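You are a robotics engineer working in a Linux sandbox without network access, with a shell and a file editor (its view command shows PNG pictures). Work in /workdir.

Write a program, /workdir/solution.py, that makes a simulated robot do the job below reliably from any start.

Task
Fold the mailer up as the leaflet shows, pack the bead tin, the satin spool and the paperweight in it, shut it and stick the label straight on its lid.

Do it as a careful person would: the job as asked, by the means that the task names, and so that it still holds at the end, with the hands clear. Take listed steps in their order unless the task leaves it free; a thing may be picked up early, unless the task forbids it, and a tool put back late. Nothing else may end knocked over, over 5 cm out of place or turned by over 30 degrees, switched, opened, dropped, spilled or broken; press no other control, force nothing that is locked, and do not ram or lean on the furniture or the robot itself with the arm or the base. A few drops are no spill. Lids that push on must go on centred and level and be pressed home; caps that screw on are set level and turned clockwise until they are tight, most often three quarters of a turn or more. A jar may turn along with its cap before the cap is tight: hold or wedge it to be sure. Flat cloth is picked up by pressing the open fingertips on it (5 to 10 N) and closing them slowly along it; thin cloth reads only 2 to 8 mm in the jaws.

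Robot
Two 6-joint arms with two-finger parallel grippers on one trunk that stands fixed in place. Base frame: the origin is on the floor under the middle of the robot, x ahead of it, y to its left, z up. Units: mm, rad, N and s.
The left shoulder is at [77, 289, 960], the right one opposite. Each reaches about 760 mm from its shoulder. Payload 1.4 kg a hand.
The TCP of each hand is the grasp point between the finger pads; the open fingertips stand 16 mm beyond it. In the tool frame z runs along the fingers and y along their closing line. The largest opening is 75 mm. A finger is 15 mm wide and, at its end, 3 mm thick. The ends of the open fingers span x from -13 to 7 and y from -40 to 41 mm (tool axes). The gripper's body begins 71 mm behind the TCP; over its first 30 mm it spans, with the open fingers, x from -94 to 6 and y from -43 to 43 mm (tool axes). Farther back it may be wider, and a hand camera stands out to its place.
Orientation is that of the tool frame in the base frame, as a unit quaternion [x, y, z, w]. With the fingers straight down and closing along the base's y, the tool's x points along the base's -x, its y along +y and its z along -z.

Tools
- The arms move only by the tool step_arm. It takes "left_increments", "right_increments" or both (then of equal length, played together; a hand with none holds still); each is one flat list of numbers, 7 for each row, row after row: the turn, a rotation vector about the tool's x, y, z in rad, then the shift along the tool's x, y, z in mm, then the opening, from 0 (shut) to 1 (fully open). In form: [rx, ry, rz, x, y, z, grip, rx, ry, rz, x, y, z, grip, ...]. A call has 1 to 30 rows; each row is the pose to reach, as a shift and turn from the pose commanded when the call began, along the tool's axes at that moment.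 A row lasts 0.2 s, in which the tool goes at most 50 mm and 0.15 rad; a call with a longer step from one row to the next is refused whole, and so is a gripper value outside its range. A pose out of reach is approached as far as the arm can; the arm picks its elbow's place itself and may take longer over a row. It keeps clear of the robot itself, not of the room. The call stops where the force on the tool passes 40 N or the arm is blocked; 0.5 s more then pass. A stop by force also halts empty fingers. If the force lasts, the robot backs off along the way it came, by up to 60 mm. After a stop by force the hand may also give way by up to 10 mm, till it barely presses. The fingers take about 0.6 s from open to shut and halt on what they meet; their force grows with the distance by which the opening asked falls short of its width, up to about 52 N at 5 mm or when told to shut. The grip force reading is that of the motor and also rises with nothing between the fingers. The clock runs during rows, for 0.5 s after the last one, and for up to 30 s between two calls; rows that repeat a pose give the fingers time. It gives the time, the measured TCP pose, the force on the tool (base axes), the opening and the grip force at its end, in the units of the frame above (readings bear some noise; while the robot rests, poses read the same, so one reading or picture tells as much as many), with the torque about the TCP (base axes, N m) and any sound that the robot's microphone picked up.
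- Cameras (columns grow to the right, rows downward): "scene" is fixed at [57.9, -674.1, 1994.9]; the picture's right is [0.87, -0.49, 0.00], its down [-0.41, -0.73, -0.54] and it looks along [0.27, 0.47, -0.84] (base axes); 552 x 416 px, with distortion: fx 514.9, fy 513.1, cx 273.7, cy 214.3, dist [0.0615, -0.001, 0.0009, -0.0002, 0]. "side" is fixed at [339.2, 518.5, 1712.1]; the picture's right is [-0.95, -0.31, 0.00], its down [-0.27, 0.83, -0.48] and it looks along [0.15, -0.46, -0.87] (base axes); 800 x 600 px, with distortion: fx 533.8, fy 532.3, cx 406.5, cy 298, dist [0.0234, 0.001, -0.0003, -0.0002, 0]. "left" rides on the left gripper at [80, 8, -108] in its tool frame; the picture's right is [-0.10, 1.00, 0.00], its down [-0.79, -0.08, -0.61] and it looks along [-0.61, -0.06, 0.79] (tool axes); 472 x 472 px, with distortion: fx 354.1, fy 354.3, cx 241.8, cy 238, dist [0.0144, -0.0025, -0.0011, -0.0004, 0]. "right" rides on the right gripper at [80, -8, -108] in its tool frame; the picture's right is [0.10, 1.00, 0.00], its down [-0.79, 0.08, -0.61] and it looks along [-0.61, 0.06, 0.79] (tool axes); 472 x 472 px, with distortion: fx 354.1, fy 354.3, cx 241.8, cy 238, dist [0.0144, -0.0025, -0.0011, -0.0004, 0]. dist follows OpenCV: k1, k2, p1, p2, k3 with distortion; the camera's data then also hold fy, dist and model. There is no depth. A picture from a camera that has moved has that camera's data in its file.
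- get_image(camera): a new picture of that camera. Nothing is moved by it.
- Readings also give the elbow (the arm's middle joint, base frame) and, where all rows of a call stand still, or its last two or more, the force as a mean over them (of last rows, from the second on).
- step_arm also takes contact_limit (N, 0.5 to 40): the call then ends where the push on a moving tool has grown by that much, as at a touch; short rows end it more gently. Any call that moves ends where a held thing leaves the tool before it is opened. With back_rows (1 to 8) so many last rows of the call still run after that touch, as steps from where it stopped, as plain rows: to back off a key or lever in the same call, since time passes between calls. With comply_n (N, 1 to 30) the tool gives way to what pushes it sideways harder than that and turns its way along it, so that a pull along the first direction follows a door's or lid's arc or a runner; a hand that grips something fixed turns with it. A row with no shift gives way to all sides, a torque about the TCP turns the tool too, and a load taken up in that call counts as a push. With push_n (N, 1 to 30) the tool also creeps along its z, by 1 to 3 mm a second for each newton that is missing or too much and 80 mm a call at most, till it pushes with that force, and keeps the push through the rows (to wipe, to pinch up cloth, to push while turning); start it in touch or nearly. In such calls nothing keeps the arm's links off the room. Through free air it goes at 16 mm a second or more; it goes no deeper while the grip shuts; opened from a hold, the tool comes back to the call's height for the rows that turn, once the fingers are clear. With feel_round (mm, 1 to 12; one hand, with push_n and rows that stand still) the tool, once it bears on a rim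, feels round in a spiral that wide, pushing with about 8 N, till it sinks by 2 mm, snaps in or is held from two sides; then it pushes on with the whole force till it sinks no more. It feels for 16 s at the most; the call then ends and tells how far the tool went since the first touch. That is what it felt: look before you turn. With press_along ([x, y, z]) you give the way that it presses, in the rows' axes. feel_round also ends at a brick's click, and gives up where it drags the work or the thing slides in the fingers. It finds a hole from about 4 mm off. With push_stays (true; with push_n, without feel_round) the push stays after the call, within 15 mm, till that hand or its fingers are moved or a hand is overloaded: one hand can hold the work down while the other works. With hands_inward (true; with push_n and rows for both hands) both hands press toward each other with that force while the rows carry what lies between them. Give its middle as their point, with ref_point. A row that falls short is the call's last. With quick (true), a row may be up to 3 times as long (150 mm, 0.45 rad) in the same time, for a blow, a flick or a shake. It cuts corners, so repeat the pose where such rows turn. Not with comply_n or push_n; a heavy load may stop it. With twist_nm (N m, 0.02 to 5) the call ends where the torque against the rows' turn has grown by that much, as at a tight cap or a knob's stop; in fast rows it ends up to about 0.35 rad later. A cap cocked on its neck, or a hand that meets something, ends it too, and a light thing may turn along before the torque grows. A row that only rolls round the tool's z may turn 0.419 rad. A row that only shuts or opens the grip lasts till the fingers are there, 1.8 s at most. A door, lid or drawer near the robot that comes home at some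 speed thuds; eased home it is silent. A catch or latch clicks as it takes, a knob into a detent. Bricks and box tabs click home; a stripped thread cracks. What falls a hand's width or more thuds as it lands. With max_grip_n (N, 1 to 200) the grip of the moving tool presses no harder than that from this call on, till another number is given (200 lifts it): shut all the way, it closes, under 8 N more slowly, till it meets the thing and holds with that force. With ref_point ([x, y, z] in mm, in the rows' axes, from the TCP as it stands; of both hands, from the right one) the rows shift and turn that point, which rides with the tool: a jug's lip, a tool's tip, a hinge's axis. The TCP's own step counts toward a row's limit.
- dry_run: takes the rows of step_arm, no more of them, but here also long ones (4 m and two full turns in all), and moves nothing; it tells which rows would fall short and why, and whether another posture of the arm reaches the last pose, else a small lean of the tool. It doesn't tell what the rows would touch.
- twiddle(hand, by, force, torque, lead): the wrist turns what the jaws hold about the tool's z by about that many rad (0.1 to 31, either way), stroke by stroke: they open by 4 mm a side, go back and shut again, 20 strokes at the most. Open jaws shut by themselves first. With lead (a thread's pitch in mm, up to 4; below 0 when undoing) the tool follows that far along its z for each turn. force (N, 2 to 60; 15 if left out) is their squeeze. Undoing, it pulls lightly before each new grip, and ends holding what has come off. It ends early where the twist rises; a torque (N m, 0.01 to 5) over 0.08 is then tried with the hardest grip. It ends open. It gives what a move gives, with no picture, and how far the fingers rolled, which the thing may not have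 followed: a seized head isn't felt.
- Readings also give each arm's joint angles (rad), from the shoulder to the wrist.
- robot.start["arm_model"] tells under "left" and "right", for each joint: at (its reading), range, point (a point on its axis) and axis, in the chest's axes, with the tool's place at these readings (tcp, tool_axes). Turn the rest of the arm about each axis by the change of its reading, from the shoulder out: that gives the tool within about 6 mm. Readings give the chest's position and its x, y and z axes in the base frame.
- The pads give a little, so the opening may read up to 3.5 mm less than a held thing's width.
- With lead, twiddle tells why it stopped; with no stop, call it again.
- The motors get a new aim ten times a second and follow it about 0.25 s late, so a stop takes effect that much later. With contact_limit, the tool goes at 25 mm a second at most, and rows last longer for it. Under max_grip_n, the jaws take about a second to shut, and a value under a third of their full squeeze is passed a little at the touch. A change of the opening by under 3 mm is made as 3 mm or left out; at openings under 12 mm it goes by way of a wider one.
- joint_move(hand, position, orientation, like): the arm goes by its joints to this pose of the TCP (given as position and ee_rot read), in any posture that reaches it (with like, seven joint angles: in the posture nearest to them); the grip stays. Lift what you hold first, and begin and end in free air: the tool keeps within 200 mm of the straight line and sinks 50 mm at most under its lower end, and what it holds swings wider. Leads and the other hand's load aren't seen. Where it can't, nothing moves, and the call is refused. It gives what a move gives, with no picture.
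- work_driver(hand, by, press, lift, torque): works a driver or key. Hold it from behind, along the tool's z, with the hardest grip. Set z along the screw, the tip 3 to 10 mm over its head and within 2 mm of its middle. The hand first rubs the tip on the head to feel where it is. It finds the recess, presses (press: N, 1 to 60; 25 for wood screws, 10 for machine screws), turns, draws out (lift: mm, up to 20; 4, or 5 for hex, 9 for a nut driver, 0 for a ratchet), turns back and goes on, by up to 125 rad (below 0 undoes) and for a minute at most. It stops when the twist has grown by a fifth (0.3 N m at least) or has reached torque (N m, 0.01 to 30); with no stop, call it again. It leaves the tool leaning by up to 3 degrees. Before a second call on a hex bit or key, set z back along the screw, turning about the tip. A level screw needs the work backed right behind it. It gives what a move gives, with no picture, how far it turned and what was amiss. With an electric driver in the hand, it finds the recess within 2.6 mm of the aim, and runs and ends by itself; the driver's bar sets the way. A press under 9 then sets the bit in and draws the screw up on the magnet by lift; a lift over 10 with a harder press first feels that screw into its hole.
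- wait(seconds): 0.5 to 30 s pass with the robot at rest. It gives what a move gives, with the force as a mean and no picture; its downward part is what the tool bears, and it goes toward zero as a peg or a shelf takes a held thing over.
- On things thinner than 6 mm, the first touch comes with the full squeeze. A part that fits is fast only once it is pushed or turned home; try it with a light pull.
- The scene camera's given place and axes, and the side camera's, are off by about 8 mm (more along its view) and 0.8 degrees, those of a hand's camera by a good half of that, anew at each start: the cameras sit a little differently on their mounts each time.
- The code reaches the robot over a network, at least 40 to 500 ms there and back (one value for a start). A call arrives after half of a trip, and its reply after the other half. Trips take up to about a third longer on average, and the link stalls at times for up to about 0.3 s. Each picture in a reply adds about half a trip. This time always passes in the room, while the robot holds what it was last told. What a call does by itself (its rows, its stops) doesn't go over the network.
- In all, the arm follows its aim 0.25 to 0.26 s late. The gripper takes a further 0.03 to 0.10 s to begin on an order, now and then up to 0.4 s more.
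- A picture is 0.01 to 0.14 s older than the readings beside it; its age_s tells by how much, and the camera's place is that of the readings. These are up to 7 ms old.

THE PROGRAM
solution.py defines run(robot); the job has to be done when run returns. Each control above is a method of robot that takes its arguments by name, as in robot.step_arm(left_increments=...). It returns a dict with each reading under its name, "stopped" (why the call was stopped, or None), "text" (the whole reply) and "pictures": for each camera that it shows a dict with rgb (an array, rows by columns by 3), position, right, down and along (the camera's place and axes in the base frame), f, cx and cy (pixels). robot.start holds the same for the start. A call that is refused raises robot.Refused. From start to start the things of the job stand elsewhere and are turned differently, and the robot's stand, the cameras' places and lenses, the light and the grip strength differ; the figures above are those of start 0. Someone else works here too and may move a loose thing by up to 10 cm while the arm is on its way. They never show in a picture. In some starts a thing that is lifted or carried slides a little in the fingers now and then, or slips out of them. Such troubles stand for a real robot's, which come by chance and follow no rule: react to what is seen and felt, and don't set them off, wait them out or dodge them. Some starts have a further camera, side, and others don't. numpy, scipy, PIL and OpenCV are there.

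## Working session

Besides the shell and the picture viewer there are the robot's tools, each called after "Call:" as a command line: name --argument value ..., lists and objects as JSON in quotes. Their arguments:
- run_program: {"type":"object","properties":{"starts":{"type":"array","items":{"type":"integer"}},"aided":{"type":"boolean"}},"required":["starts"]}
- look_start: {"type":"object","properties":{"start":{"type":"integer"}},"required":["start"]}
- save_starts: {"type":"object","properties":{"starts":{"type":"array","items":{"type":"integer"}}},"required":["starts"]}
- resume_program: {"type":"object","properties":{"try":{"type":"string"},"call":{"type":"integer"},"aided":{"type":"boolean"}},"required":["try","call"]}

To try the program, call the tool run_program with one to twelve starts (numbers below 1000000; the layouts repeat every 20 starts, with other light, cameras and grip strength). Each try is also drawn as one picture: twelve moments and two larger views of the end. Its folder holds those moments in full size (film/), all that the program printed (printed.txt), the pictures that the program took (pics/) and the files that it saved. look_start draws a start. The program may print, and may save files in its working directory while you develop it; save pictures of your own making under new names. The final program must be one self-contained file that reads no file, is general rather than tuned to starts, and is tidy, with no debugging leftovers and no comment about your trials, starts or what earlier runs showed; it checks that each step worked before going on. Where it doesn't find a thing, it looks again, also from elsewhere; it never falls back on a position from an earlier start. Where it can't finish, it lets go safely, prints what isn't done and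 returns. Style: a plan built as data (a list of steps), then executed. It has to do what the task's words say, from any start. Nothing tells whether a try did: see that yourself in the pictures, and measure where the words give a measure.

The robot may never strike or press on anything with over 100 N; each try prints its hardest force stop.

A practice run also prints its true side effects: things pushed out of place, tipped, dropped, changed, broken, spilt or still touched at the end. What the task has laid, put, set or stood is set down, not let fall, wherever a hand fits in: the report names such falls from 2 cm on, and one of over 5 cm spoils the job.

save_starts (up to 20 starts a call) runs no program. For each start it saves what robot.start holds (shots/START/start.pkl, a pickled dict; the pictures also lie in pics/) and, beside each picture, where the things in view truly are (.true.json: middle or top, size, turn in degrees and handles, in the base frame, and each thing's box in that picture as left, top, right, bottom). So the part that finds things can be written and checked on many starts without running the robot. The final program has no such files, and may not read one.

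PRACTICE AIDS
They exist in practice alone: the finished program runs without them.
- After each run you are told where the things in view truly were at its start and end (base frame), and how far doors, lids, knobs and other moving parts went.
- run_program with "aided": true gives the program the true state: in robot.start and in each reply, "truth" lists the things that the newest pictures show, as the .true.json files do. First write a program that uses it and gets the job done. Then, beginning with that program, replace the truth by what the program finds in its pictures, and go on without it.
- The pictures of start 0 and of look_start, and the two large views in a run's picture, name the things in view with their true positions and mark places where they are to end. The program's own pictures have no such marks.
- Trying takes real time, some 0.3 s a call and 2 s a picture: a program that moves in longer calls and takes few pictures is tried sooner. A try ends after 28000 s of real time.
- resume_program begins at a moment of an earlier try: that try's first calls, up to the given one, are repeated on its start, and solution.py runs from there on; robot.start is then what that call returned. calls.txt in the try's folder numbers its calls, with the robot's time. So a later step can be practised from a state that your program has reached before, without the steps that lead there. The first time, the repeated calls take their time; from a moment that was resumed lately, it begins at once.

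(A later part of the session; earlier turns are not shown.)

Call:
run_program --starts '[62,63,71,74]' --aided true

```text
start 62: the program ran to its end; ended at 458 s after 236 calls; force stops 1, the hardest at 40 N; side effects: none; picture: runs/101_start62/film.png
truly, at the start (base frame, mm): mailer middle [299.0, 158.0, 741.0], turned -79.0 degrees; bead tin middle [390.0, -183.0, 758.0], turned 67.0 degrees; mailer inside top [303.0, 159.0, 743.0], turned -79.0 degrees; satin spool middle [468.0, -225.0, 758.0], turned 67.0 degrees; paperweight middle [307.0, -154.0, 758.0], turned 73.0 degrees; label middle [341.0, 496.0, 815.0], turned -86.0 degrees; mailer left outer wall middle [277.0, 276.0, 741.0], turned to -0.0 degrees (shut 90.0, open 0.0); mailer left back ear middle [361.0, 280.0, 741.0], turned to 0.0 degrees (shut 90.0, open 0.0); mailer left wall top middle [270.0, 310.0, 741.0], turned to 0.0 degrees (shut 90.0, open 0.0); mailer back wall middle [383.0, 174.0, 741.0], turned to -0.0 degrees (shut 90.0, open 0.0); mailer left inner wall middle [264.0, 344.0, 741.0], turned to 0.0 degrees (shut 90.0, open 0.0); mailer left front ear middle [196.0, 249.0, 741.0], turned to -0.0 degrees (shut 90.0, open 0.0); mailer front wall middle [215.0, 142.0, 741.0], turned to 0.0 degrees (shut 90.0, open 0.0); mailer left lid wing middle [447.0, 288.0, 741.0], turned to 0.0 degrees (shut 90.0, open 0.0); mailer lid middle [465.0, 189.0, 741.0], turned to -0.0 degrees (shut 90.0, open 0.0); order picking board middle [388.0, -188.0, 744.0], turned 67.0 degrees
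truly, at the end (base frame, mm): mailer middle [299.0, 158.0, 742.0], turned -79.0 degrees; bead tin middle [390.0, -183.0, 758.0], turned 67.0 degrees; mailer inside top [303.0, 159.0, 743.0], turned -79.0 degrees; satin spool middle [468.0, -225.0, 758.0], turned 67.0 degrees; paperweight middle [307.0, -154.0, 758.0], turned 73.0 degrees; label middle [341.0, 496.0, 815.0], turned -86.0 degrees; mailer left inner wall middle [263.0, 344.0, 742.0], turned to -0.0 degrees (shut 90.0, open 0.0); mailer left wall top middle [270.0, 310.0, 742.0], turned to -0.0 degrees (shut 90.0, open 0.0); mailer left outer wall middle [276.0, 276.0, 742.0], turned to 0.1 degrees (shut 90.0, open 0.0); mailer left front ear middle [196.0, 249.0, 742.0], turned to 0.0 degrees (shut 90.0, open 0.0); mailer left back ear middle [361.0, 281.0, 742.0], turned to 0.0 degrees (shut 90.0, open 0.0); label feeder middle [379.0, 498.0, 777.0], turned -86.0 degrees; mailer front wall middle [215.0, 142.0, 742.0], turned to 0.1 degrees (shut 90.0, open 0.0); mailer right front ear middle [237.0, 36.0, 742.0], turned to -0.0 degrees (shut 90.0, open 0.0); mailer right inner wall middle [334.0, -27.0, 742.0], turned to -0.2 degrees (shut 90.0, open 0.0); mailer right wall top middle [328.0, 6.0, 742.0], turned to -0.0 degrees (shut 90.0, open 0.0)
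truly, parts that move: mailer left outer wall turns from 90 (shut) to 0 (open) degrees: -0 at the start, -0 to 0.2 on the way, 0.1 at the end; mailer left back ear turns from 90 (shut) to 0 (open) degrees: 0 at the start, 0 to 0 on the way, 0 at the end; mailer left wall top turns from 90 (shut) to 0 (open) degrees: 0 at the start, 0 to 0 on the way, -0 at the end; mailer back wall turns from 90 (shut) to 0 (open) degrees: -0 at the start, -0 to 0.1 on the way, 0 at the end; mailer left inner wall turns from 90 (shut) to 0 (open) degrees: 0 at the start, 0 to 0 on the way, -0 at the end; mailer left front ear turns from 90 (shut) to 0 (open) degrees: -0 at the start, -0 to -0 on the way, 0 at the end; mailer front wall turns from 90 (shut) to 0 (open) degrees: 0 at the start, 0 to 0.1 on the way, 0.1 at the end; mailer left lid wing turns from 90 (shut) to 0 (open) degrees: 0 at the start, 0 to 0 on the way, 0 at the end
END

start 63: the program ran to its end; ended at 448 s after 235 calls; force stops 0; side effects: none; picture: runs/101_start63/film.png
truly, at the start (base frame, mm): mailer middle [370.0, 125.0, 741.0], turned -89.0 degrees; bead tin middle [383.0, -231.0, 758.0], turned -75.0 degrees; mailer inside top [374.0, 125.0, 743.0], turned -89.0 degrees; satin spool middle [295.0, -245.0, 758.0], turned -75.0 degrees; paperweight middle [466.0, -203.0, 758.0], turned -69.0 degrees; label middle [397.0, 457.0, 815.0], turned -113.0 degrees; mailer left outer wall middle [368.0, 245.0, 741.0], turned to -0.0 degrees (shut 90.0, open 0.0); mailer front wall middle [285.0, 124.0, 741.0], turned to 0.0 degrees (shut 90.0, open 0.0); mailer left front ear middle [284.0, 233.0, 741.0], turned to -0.0 degrees (shut 90.0, open 0.0); mailer left wall top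 middle [368.0, 280.0, 741.0], turned to 0.0 degrees (shut 90.0, open 0.0); mailer back wall middle [456.0, 127.0, 741.0], turned to -0.0 degrees (shut 90.0, open 0.0); mailer left back ear middle [453.0, 235.0, 741.0], turned to 0.0 degrees (shut 90.0, open 0.0); mailer left inner wall middle [367.0, 314.0, 741.0], turned to 0.0 degrees (shut 90.0, open 0.0); mailer right outer wall middle [372.0, 5.0, 741.0], turned to -0.0 degrees (shut 90.0, open 0.0); mailer right front ear middle [288.0, 15.0, 741.0], turned to -0.0 degrees (shut 90.0, open 0.0); mailer right back ear middle [456.0, 18.0, 741.0], turned to 0.0 degrees (shut 90.0, open 0.0)
truly, at the end (base frame, mm): mailer middle [371.0, 126.0, 741.0], turned -89.0 degrees; bead tin middle [383.0, -231.0, 758.0], turned -75.0 degrees; mailer inside top [375.0, 126.0, 743.0], turned -89.0 degrees; satin spool middle [295.0, -245.0, 758.0], turned -75.0 degrees; paperweight middle [466.0, -203.0, 758.0], turned -69.0 degrees; label middle [397.0, 457.0, 815.0], turned -113.0 degrees; mailer left front ear middle [284.0, 232.0, 742.0], turned to 0.0 degrees (shut 90.0, open 0.0); mailer left inner wall middle [366.0, 315.0, 742.0], turned to -0.0 degrees (shut 90.0, open 0.0); mailer left wall top middle [367.0, 281.0, 742.0], turned to -0.0 degrees (shut 90.0, open 0.0); mailer left outer wall middle [368.0, 246.0, 742.0], turned to 0.2 degrees (shut 90.0, open 0.0); label feeder middle [432.0, 442.0, 777.0], turned -113.0 degrees; mailer front wall middle [286.0, 124.0, 742.0], turned to 0.2 degrees (shut 90.0, open 0.0); mailer right front ear middle [290.0, 15.0, 742.0], turned to 0.0 degrees (shut 90.0, open 0.0); mailer left back ear middle [452.0, 237.0, 742.0], turned to 0.0 degrees (shut 90.0, open 0.0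); mailer right inner wall middle [376.0, -63.0, 742.0], turned to -0.1 degrees (shut 90.0, open 0.0); mailer right wall top middle [375.0, -29.0, 742.0], turned to -0.1 degrees (shut 90.0, open 0.0)
truly, parts that move: mailer left outer wall turns from 90 (shut) to 0 (open) degrees: -0 at the start, -0 to 0.3 on the way, 0.2 at the end; mailer front wall turns from 90 (shut) to 0 (open) degrees: 0 at the start, 0 to 0.2 on the way, 0.2 at the end; mailer left front ear turns from 90 (shut) to 0 (open) degrees: -0 at the start, -0 to -0 on the way, 0 at the end; mailer left wall top turns from 90 (shut) to 0 (open) degrees: 0 at the start, 0 to 0 on the way, -0 at the end; mailer back wall turns from 90 (shut) to 0 (open) degrees: -0 at the start, -0 to 0.1 on the way, 0 at the end; mailer left back ear turns from 90 (shut) to 0 (open) degrees: 0 at the start, 0 to 0 on the way, 0 at the end; mailer left inner wall turns from 90 (shut) to 0 (open) degrees: 0 at the start, 0 to 0 on the way, -0 at the end; mailer right outer wall turns from 90 (shut) to 0 (open) degrees: -0 at the start, -0 to 7.4 on the way, 0.1 at the end
END

start 71: the program ran to its end; ended at 177 s after 105 calls; force stops 0; side effects: none; picture: runs/101_start71/film.png
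truly, at the start (base frame, mm): mailer middle [301.0, 65.0, 741.0], turned -95.0 degrees; bead tin middle [361.0, -258.0, 758.0], turned -88.0 degrees; mailer inside top [305.0, 64.0, 743.0], turned -95.0 degrees; satin spool middle [273.0, -252.0, 758.0], turned -88.0 degrees; paperweight middle [449.0, -249.0, 758.0], turned -82.0 degrees; label middle [335.0, 397.0, 815.0], turned -97.0 degrees; mailer right inner wall middle [286.0, -124.0, 741.0], turned to 0.0 degrees (shut 90.0, open 0.0); mailer right wall top middle [289.0, -90.0, 741.0], turned to 0.0 degrees (shut 90.0, open 0.0); mailer right outer wall middle [292.0, -55.0, 741.0], turned to -0.0 degrees (shut 90.0, open 0.0); mailer back wall middle [387.0, 58.0, 741.0], turned to -0.0 degrees (shut 90.0, open 0.0); mailer left outer wall middle [311.0, 184.0, 741.0], turned to -0.0 degrees (shut 90.0, open 0.0); mailer front wall middle [216.0, 71.0, 741.0], turned to 0.0 degrees (shut 90.0, open 0.0); mailer left back ear middle [394.0, 166.0, 741.0], turned to 0.0 degrees (shut 90.0, open 0.0); mailer right back ear middle [377.0, -50.0, 741.0], turned to 0.0 degrees (shut 90.0, open 0.0); mailer left front ear middle [226.0, 180.0, 741.0], turned to -0.0 degrees (shut 90.0, open 0.0); mailer left wall top middle [314.0, 219.0, 741.0], turned to 0.0 degrees (shut 90.0, open 0.0)
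truly, at the end (base frame, mm): mailer middle [302.0, 65.0, 741.0], turned -94.0 degrees; bead tin middle [361.0, -258.0, 758.0], turned -88.0 degrees; mailer inside top [306.0, 64.0, 743.0], turned -94.0 degrees; satin spool middle [273.0, -252.0, 758.0], turned -88.0 degrees; paperweight middle [449.0, -249.0, 758.0], turned -82.0 degrees; label middle [335.0, 397.0, 815.0], turned -97.0 degrees; mailer left inner wall middle [316.0, 253.0, 742.0], turned to -0.0 degrees (shut 90.0, open 0.0); mailer left wall top middle [313.0, 219.0, 742.0], turned to -0.0 degrees (shut 90.0, open 0.0); mailer left front ear middle [226.0, 180.0, 742.0], turned to 0.0 degrees (shut 90.0, open 0.0); mailer left outer wall middle [311.0, 184.0, 742.0], turned to 0.0 degrees (shut 90.0, open 0.0); mailer right inner wall middle [287.0, -124.0, 742.0], turned to -0.2 degrees (shut 90.0, open 0.0); label feeder middle [373.0, 392.0, 777.0], turned -97.0 degrees; mailer right wall top middle [290.0, -90.0, 742.0], turned to -0.1 degrees (shut 90.0, open 0.0); mailer left back ear middle [394.0, 167.0, 742.0], turned to 0.0 degrees (shut 90.0, open 0.0); order picking board middle [361.0, -253.0, 744.0], turned -88.0 degrees; mailer right outer wall middle [292.0, -55.0, 742.0], turned to 0.2 degrees (shut 90.0, open 0.0)
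truly, parts that move: mailer right inner wall turns from 90 (shut) to 0 (open) degrees: 0 at the start, -0.2 to 0 on the way, -0.2 at the end; mailer right wall top turns from 90 (shut) to 0 (open) degrees: 0 at the start, -0.1 to 0 on the way, -0.1 at the end; mailer right outer wall turns from 90 (shut) to 0 (open) degrees: -0 at the start, -0 to 0.4 on the way, 0.2 at the end; mailer back wall turns from 90 (shut) to 0 (open) degrees: -0 at the start, -0 to -0 on the way, 0 at the end; mailer left outer wall turns from 90 (shut) to 0 (open) degrees: -0 at the start, -0 to -0 on the way, 0 at the end; mailer front wall turns from 90 (shut) to 0 (open) degrees: 0 at the start, 0 to 0 on the way, 0 at the end; mailer left back ear turns from 90 (shut) to 0 (open) degrees: 0 at the start, 0 to 0 on the way, 0 at the end; mailer right back ear turns from 90 (shut) to 0 (open) degrees: 0 at the start, 0 to 0 on the way, 0 at the end
END

start 74: the program ran to its end; ended at 445 s after 226 calls; force stops 0; side effects: none; picture: runs/101_start74/film.png
truly, at the start (base frame, mm): mailer middle [356.0, 108.0, 741.0], turned -88.0 degrees; bead tin middle [399.0, -214.0, 758.0], turned -74.0 degrees; mailer inside top [360.0, 108.0, 743.0], turned -88.0 degrees; satin spool middle [312.0, -230.0, 758.0], turned -74.0 degrees; paperweight middle [482.0, -185.0, 758.0], turned -68.0 degrees; label middle [371.0, 424.0, 815.0], turned -107.0 degrees; mailer left outer wall middle [352.0, 228.0, 741.0], turned to -0.0 degrees (shut 90.0, open 0.0); mailer left wall top middle [350.0, 263.0, 741.0], turned to 0.0 degrees (shut 90.0, open 0.0); mailer left front ear middle [268.0, 213.0, 741.0], turned to -0.0 degrees (shut 90.0, open 0.0); mailer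 left back ear middle [436.0, 220.0, 741.0], turned to 0.0 degrees (shut 90.0, open 0.0); mailer front wall middle [271.0, 105.0, 741.0], turned to 0.0 degrees (shut 90.0, open 0.0); mailer back wall middle [442.0, 111.0, 741.0], turned to -0.0 degrees (shut 90.0, open 0.0); mailer left inner wall middle [349.0, 297.0, 741.0], turned to 0.0 degrees (shut 90.0, open 0.0); mailer left lid wing middle [522.0, 215.0, 741.0], turned to 0.0 degrees (shut 90.0, open 0.0); mailer lid middle [526.0, 115.0, 741.0], turned to -0.0 degrees (shut 90.0, open 0.0); mailer right outer wall middle [361.0, -12.0, 741.0], turned to -0.0 degrees (shut 90.0, open 0.0)
truly, at the end (base frame, mm): mailer middle [356.0, 109.0, 741.0], turned -88.0 degrees; bead tin middle [399.0, -214.0, 758.0], turned -74.0 degrees; mailer inside top [360.0, 109.0, 743.0], turned -88.0 degrees; satin spool middle [312.0, -230.0, 758.0], turned -74.0 degrees; paperweight middle [482.0, -185.0, 758.0], turned -68.0 degrees; label middle [371.0, 424.0, 815.0], turned -107.0 degrees; mailer left front ear middle [268.0, 215.0, 742.0], turned to 0.0 degrees (shut 90.0, open 0.0); mailer left inner wall middle [349.0, 298.0, 742.0], turned to -0.0 degrees (shut 90.0, open 0.0); mailer left wall top middle [350.0, 264.0, 742.0], turned to -0.0 degrees (shut 90.0, open 0.0); mailer left outer wall middle [352.0, 229.0, 742.0], turned to 0.0 degrees (shut 90.0, open 0.0); label feeder middle [408.0, 412.0, 777.0], turned -107.0 degrees; mailer right front ear middle [276.0, -3.0, 742.0], turned to 0.0 degrees (shut 90.0, open 0.0); mailer front wall middle [271.0, 106.0, 742.0], turned to 0.1 degrees (shut 90.0, open 0.0); mailer right inner wall middle [362.0, -80.0, 742.0], turned to 0.0 degrees (shut 90.0, open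 0.0); mailer right wall top middle [361.0, -46.0, 742.0], turned to -0.0 degrees (shut 90.0, open 0.0); mailer right outer wall middle [360.0, -11.0, 742.0], turned to 0.1 degrees (shut 90.0, open 0.0)
truly, parts that move: mailer left outer wall turns from 90 (shut) to 0 (open) degrees: -0 at the start, -0 to 0.2 on the way, 0 at the end; mailer left wall top turns from 90 (shut) to 0 (open) degrees: 0 at the start, 0 to 0 on the way, -0 at the end; mailer left front ear turns from 90 (shut) to 0 (open) degrees: -0 at the start, -0 to -0 on the way, 0 at the end; mailer left back ear turns from 90 (shut) to 0 (open) degrees: 0 at the start, 0 to 0.1 on the way, 0.1 at the end; mailer front wall turns from 90 (shut) to 0 (open) degrees: 0 at the start, 0 to 0.1 on the way, 0.1 at the end; mailer back wall turns from 90 (shut) to 0 (open) degrees: -0 at the start, -0 to 0.1 on the way, 0 at the end; mailer left inner wall turns from 90 (shut) to 0 (open) degrees: 0 at the start, 0 to 0 on the way, -0 at the end; mailer left lid wing turns from 90 (shut) to 0 (open) degrees: 0 at the start, 0 to 0 on the way, -0 at the end
END
```

```bash
cd /workdir; for d in runs/101*; do echo $d; grep "TEST\|Error" $d/log.txt | tr -d "'" | cut -c6-150; done
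```

```text
runs/101_start62
pad 17 24 S 4.3 held 5 [1, 1, 1, 1, 1, 1] 
pad 10 24 S 4.3 held 5 [1, 1, 1, 1, 1, 1] 
pad 6 55 S 4.3 held 5 [1, 1, 1, 1, 1, 1] 
pad 3.5 70 S 4.3 held 5 [2, 2, 2, 2, 2, 2] 
side -3 16 S 4.3 held 5 [1, 1, 1, 1, 1, 1] 
side 2 16 S 4.3 held 5 [1, 1, 1, 1, 1, 1] 
pad 17 24 S 8 held 5 [3, 3, 4, 4, 4, 4] 
pad 10 24 S 8 held 5 [2, 2, 2, 2, 2, 2] 
fail pad the arm stopped short: stopped in row 9 (left hand): the force on the tool passed its limit at 40 N (the readings are from after the sto
pad 3.5 70 S 8 held 5 [2, 2, 2, 2, 5, 5] 
side -3 16 S 8 held 0 [34] 
side 2 16 S 8 held 0 [32] 
tab -3 34 S 1 held 5 [9, 9, 9, 9, 9, 9] op 19.5 sq 11.6 then op 0.0 M299,159,741 11 t0 
tab2 3 34 S 1 held 5 [8, 8, 8, 8, 8, 8] op 19.5 sq 11.4 then op 0.0 M299,158,741 11 t0 
runs/101_start63
pad 17 24 S 4.3 held 5 [2, 1, 1, 1, 1, 1] 
pad 10 24 S 4.3 held 5 [2, 2, 2, 2, 2, 2] 
pad 6 55 S 4.3 held 5 [0, 1, 1, 0, 0, 0] 
pad 3.5 70 S 4.3 held 5 [0, 0, 0, 0, 0, 0] 
side -3 no room (-100.0, reach)
side 2 16 S 4.3 held 5 [1, 1, 1, 1, 1, 1] 
pad 17 24 S 8 held 5 [2, 2, 2, 2, 2, 2] 
pad 10 24 S 8 held 5 [2, 2, 2, 2, 2, 2] 
pad 6 55 S 8 held 5 [2, 2, 2, 2, 2, 2] 
pad 3.5 70 S 8 held 5 [1, 1, 1, 2, 2, 2] 
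side -3 no room (-100.0, reach)
side 2 16 S 8 held 5 [1, 1, 1, 1, 1, 1] 
tab -3 34 S 1 held 5 [8, 8, 8, 9, 9, 9] op 19.4 sq 13.1 then op 0.0 M371,126,741 1 t0 Rwt=1.1 Riw=1.1
tab2 3 34 S 1 held 5 [9, 9, 9, 10, 10, 10] op 19.1 sq 12.5 then op 0.0 M371,126,741 1 t0 Rwt=-0.1 Riw=-0.0
runs/101_start71
pad 17 no room (np.float64(-7.793931563425986), stand)
pad 10 no room (np.float64(-6.1835178072716985), stand)
pad 6 no room (np.float64(-3.707360398681402), stand)
pad 3.5 no room (np.float64(-2.3479665297140855), stand)
side -3 no room (-100.0, reach)
side 2 no room (-100.0, reach)
pad 17 no room (np.float64(-7.793931563425986), stand)
pad 10 no room (np.float64(-6.1835178072716985), stand)
pad 6 no room (np.float64(-3.707360398681402), stand)
pad 3.5 no room (np.float64(-2.3479665297140855), stand)
side -3 no room (-100.0, reach)
side 2 no room (-100.0, reach)
tab -3 no room (-100.0, reach)
tab2 3 34 S 1 held 5 [10, 10, 10, 10, 10, 10] op 17.9 sq 10.3 then op 0.0 M301,65,741 -4 t0 
runs/101_start74
pad 17 24 S 4.3 held 1 [10, 14] 
pad 10 24 S 4.3 held 5 [2, 2, 2, 1, 1, 1] 
pad 6 55 S 4.3 held 5 [1, 1, 1, 1, 1, 1] 
pad 3.5 70 S 4.3 held 5 [1, 1, 1, 1, 1, 1] 
side -3 no room (-100.0, reach)
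side 2 16 S 4.3 held 5 [2, 2, 2, 2, 2, 2] 
pad 17 24 S 8 held 5 [2, 1, 1, 1, 1, 1] 
pad 10 24 S 8 held 5 [1, 2, 2, 1, 1, 1] 
pad 6 55 S 8 held 5 [2, 2, 2, 2, 2, 2] 
pad 3.5 70 S 8 held 5 [2, 3, 3, 3, 3, 3] 
side -3 no room (-100.0, reach)
side 2 16 S 8 held 5 [2, 2, 2, 2, 2, 2] 
tab -3 34 S 1 held 5 [9, 9, 9, 10, 10, 10] op 19.4 sq 9.2 then op 0.0 M356,109,741 2 t0 Riw=1.2 Rwt=1.2
tab2 3 34 S 1 held 5 [9, 9, 9, 9, 9, 9] op 19.4 sq 12.1 then op 0.0 M356,109,741 2 t0 Riw=0.0 Rwt=-0.0
```

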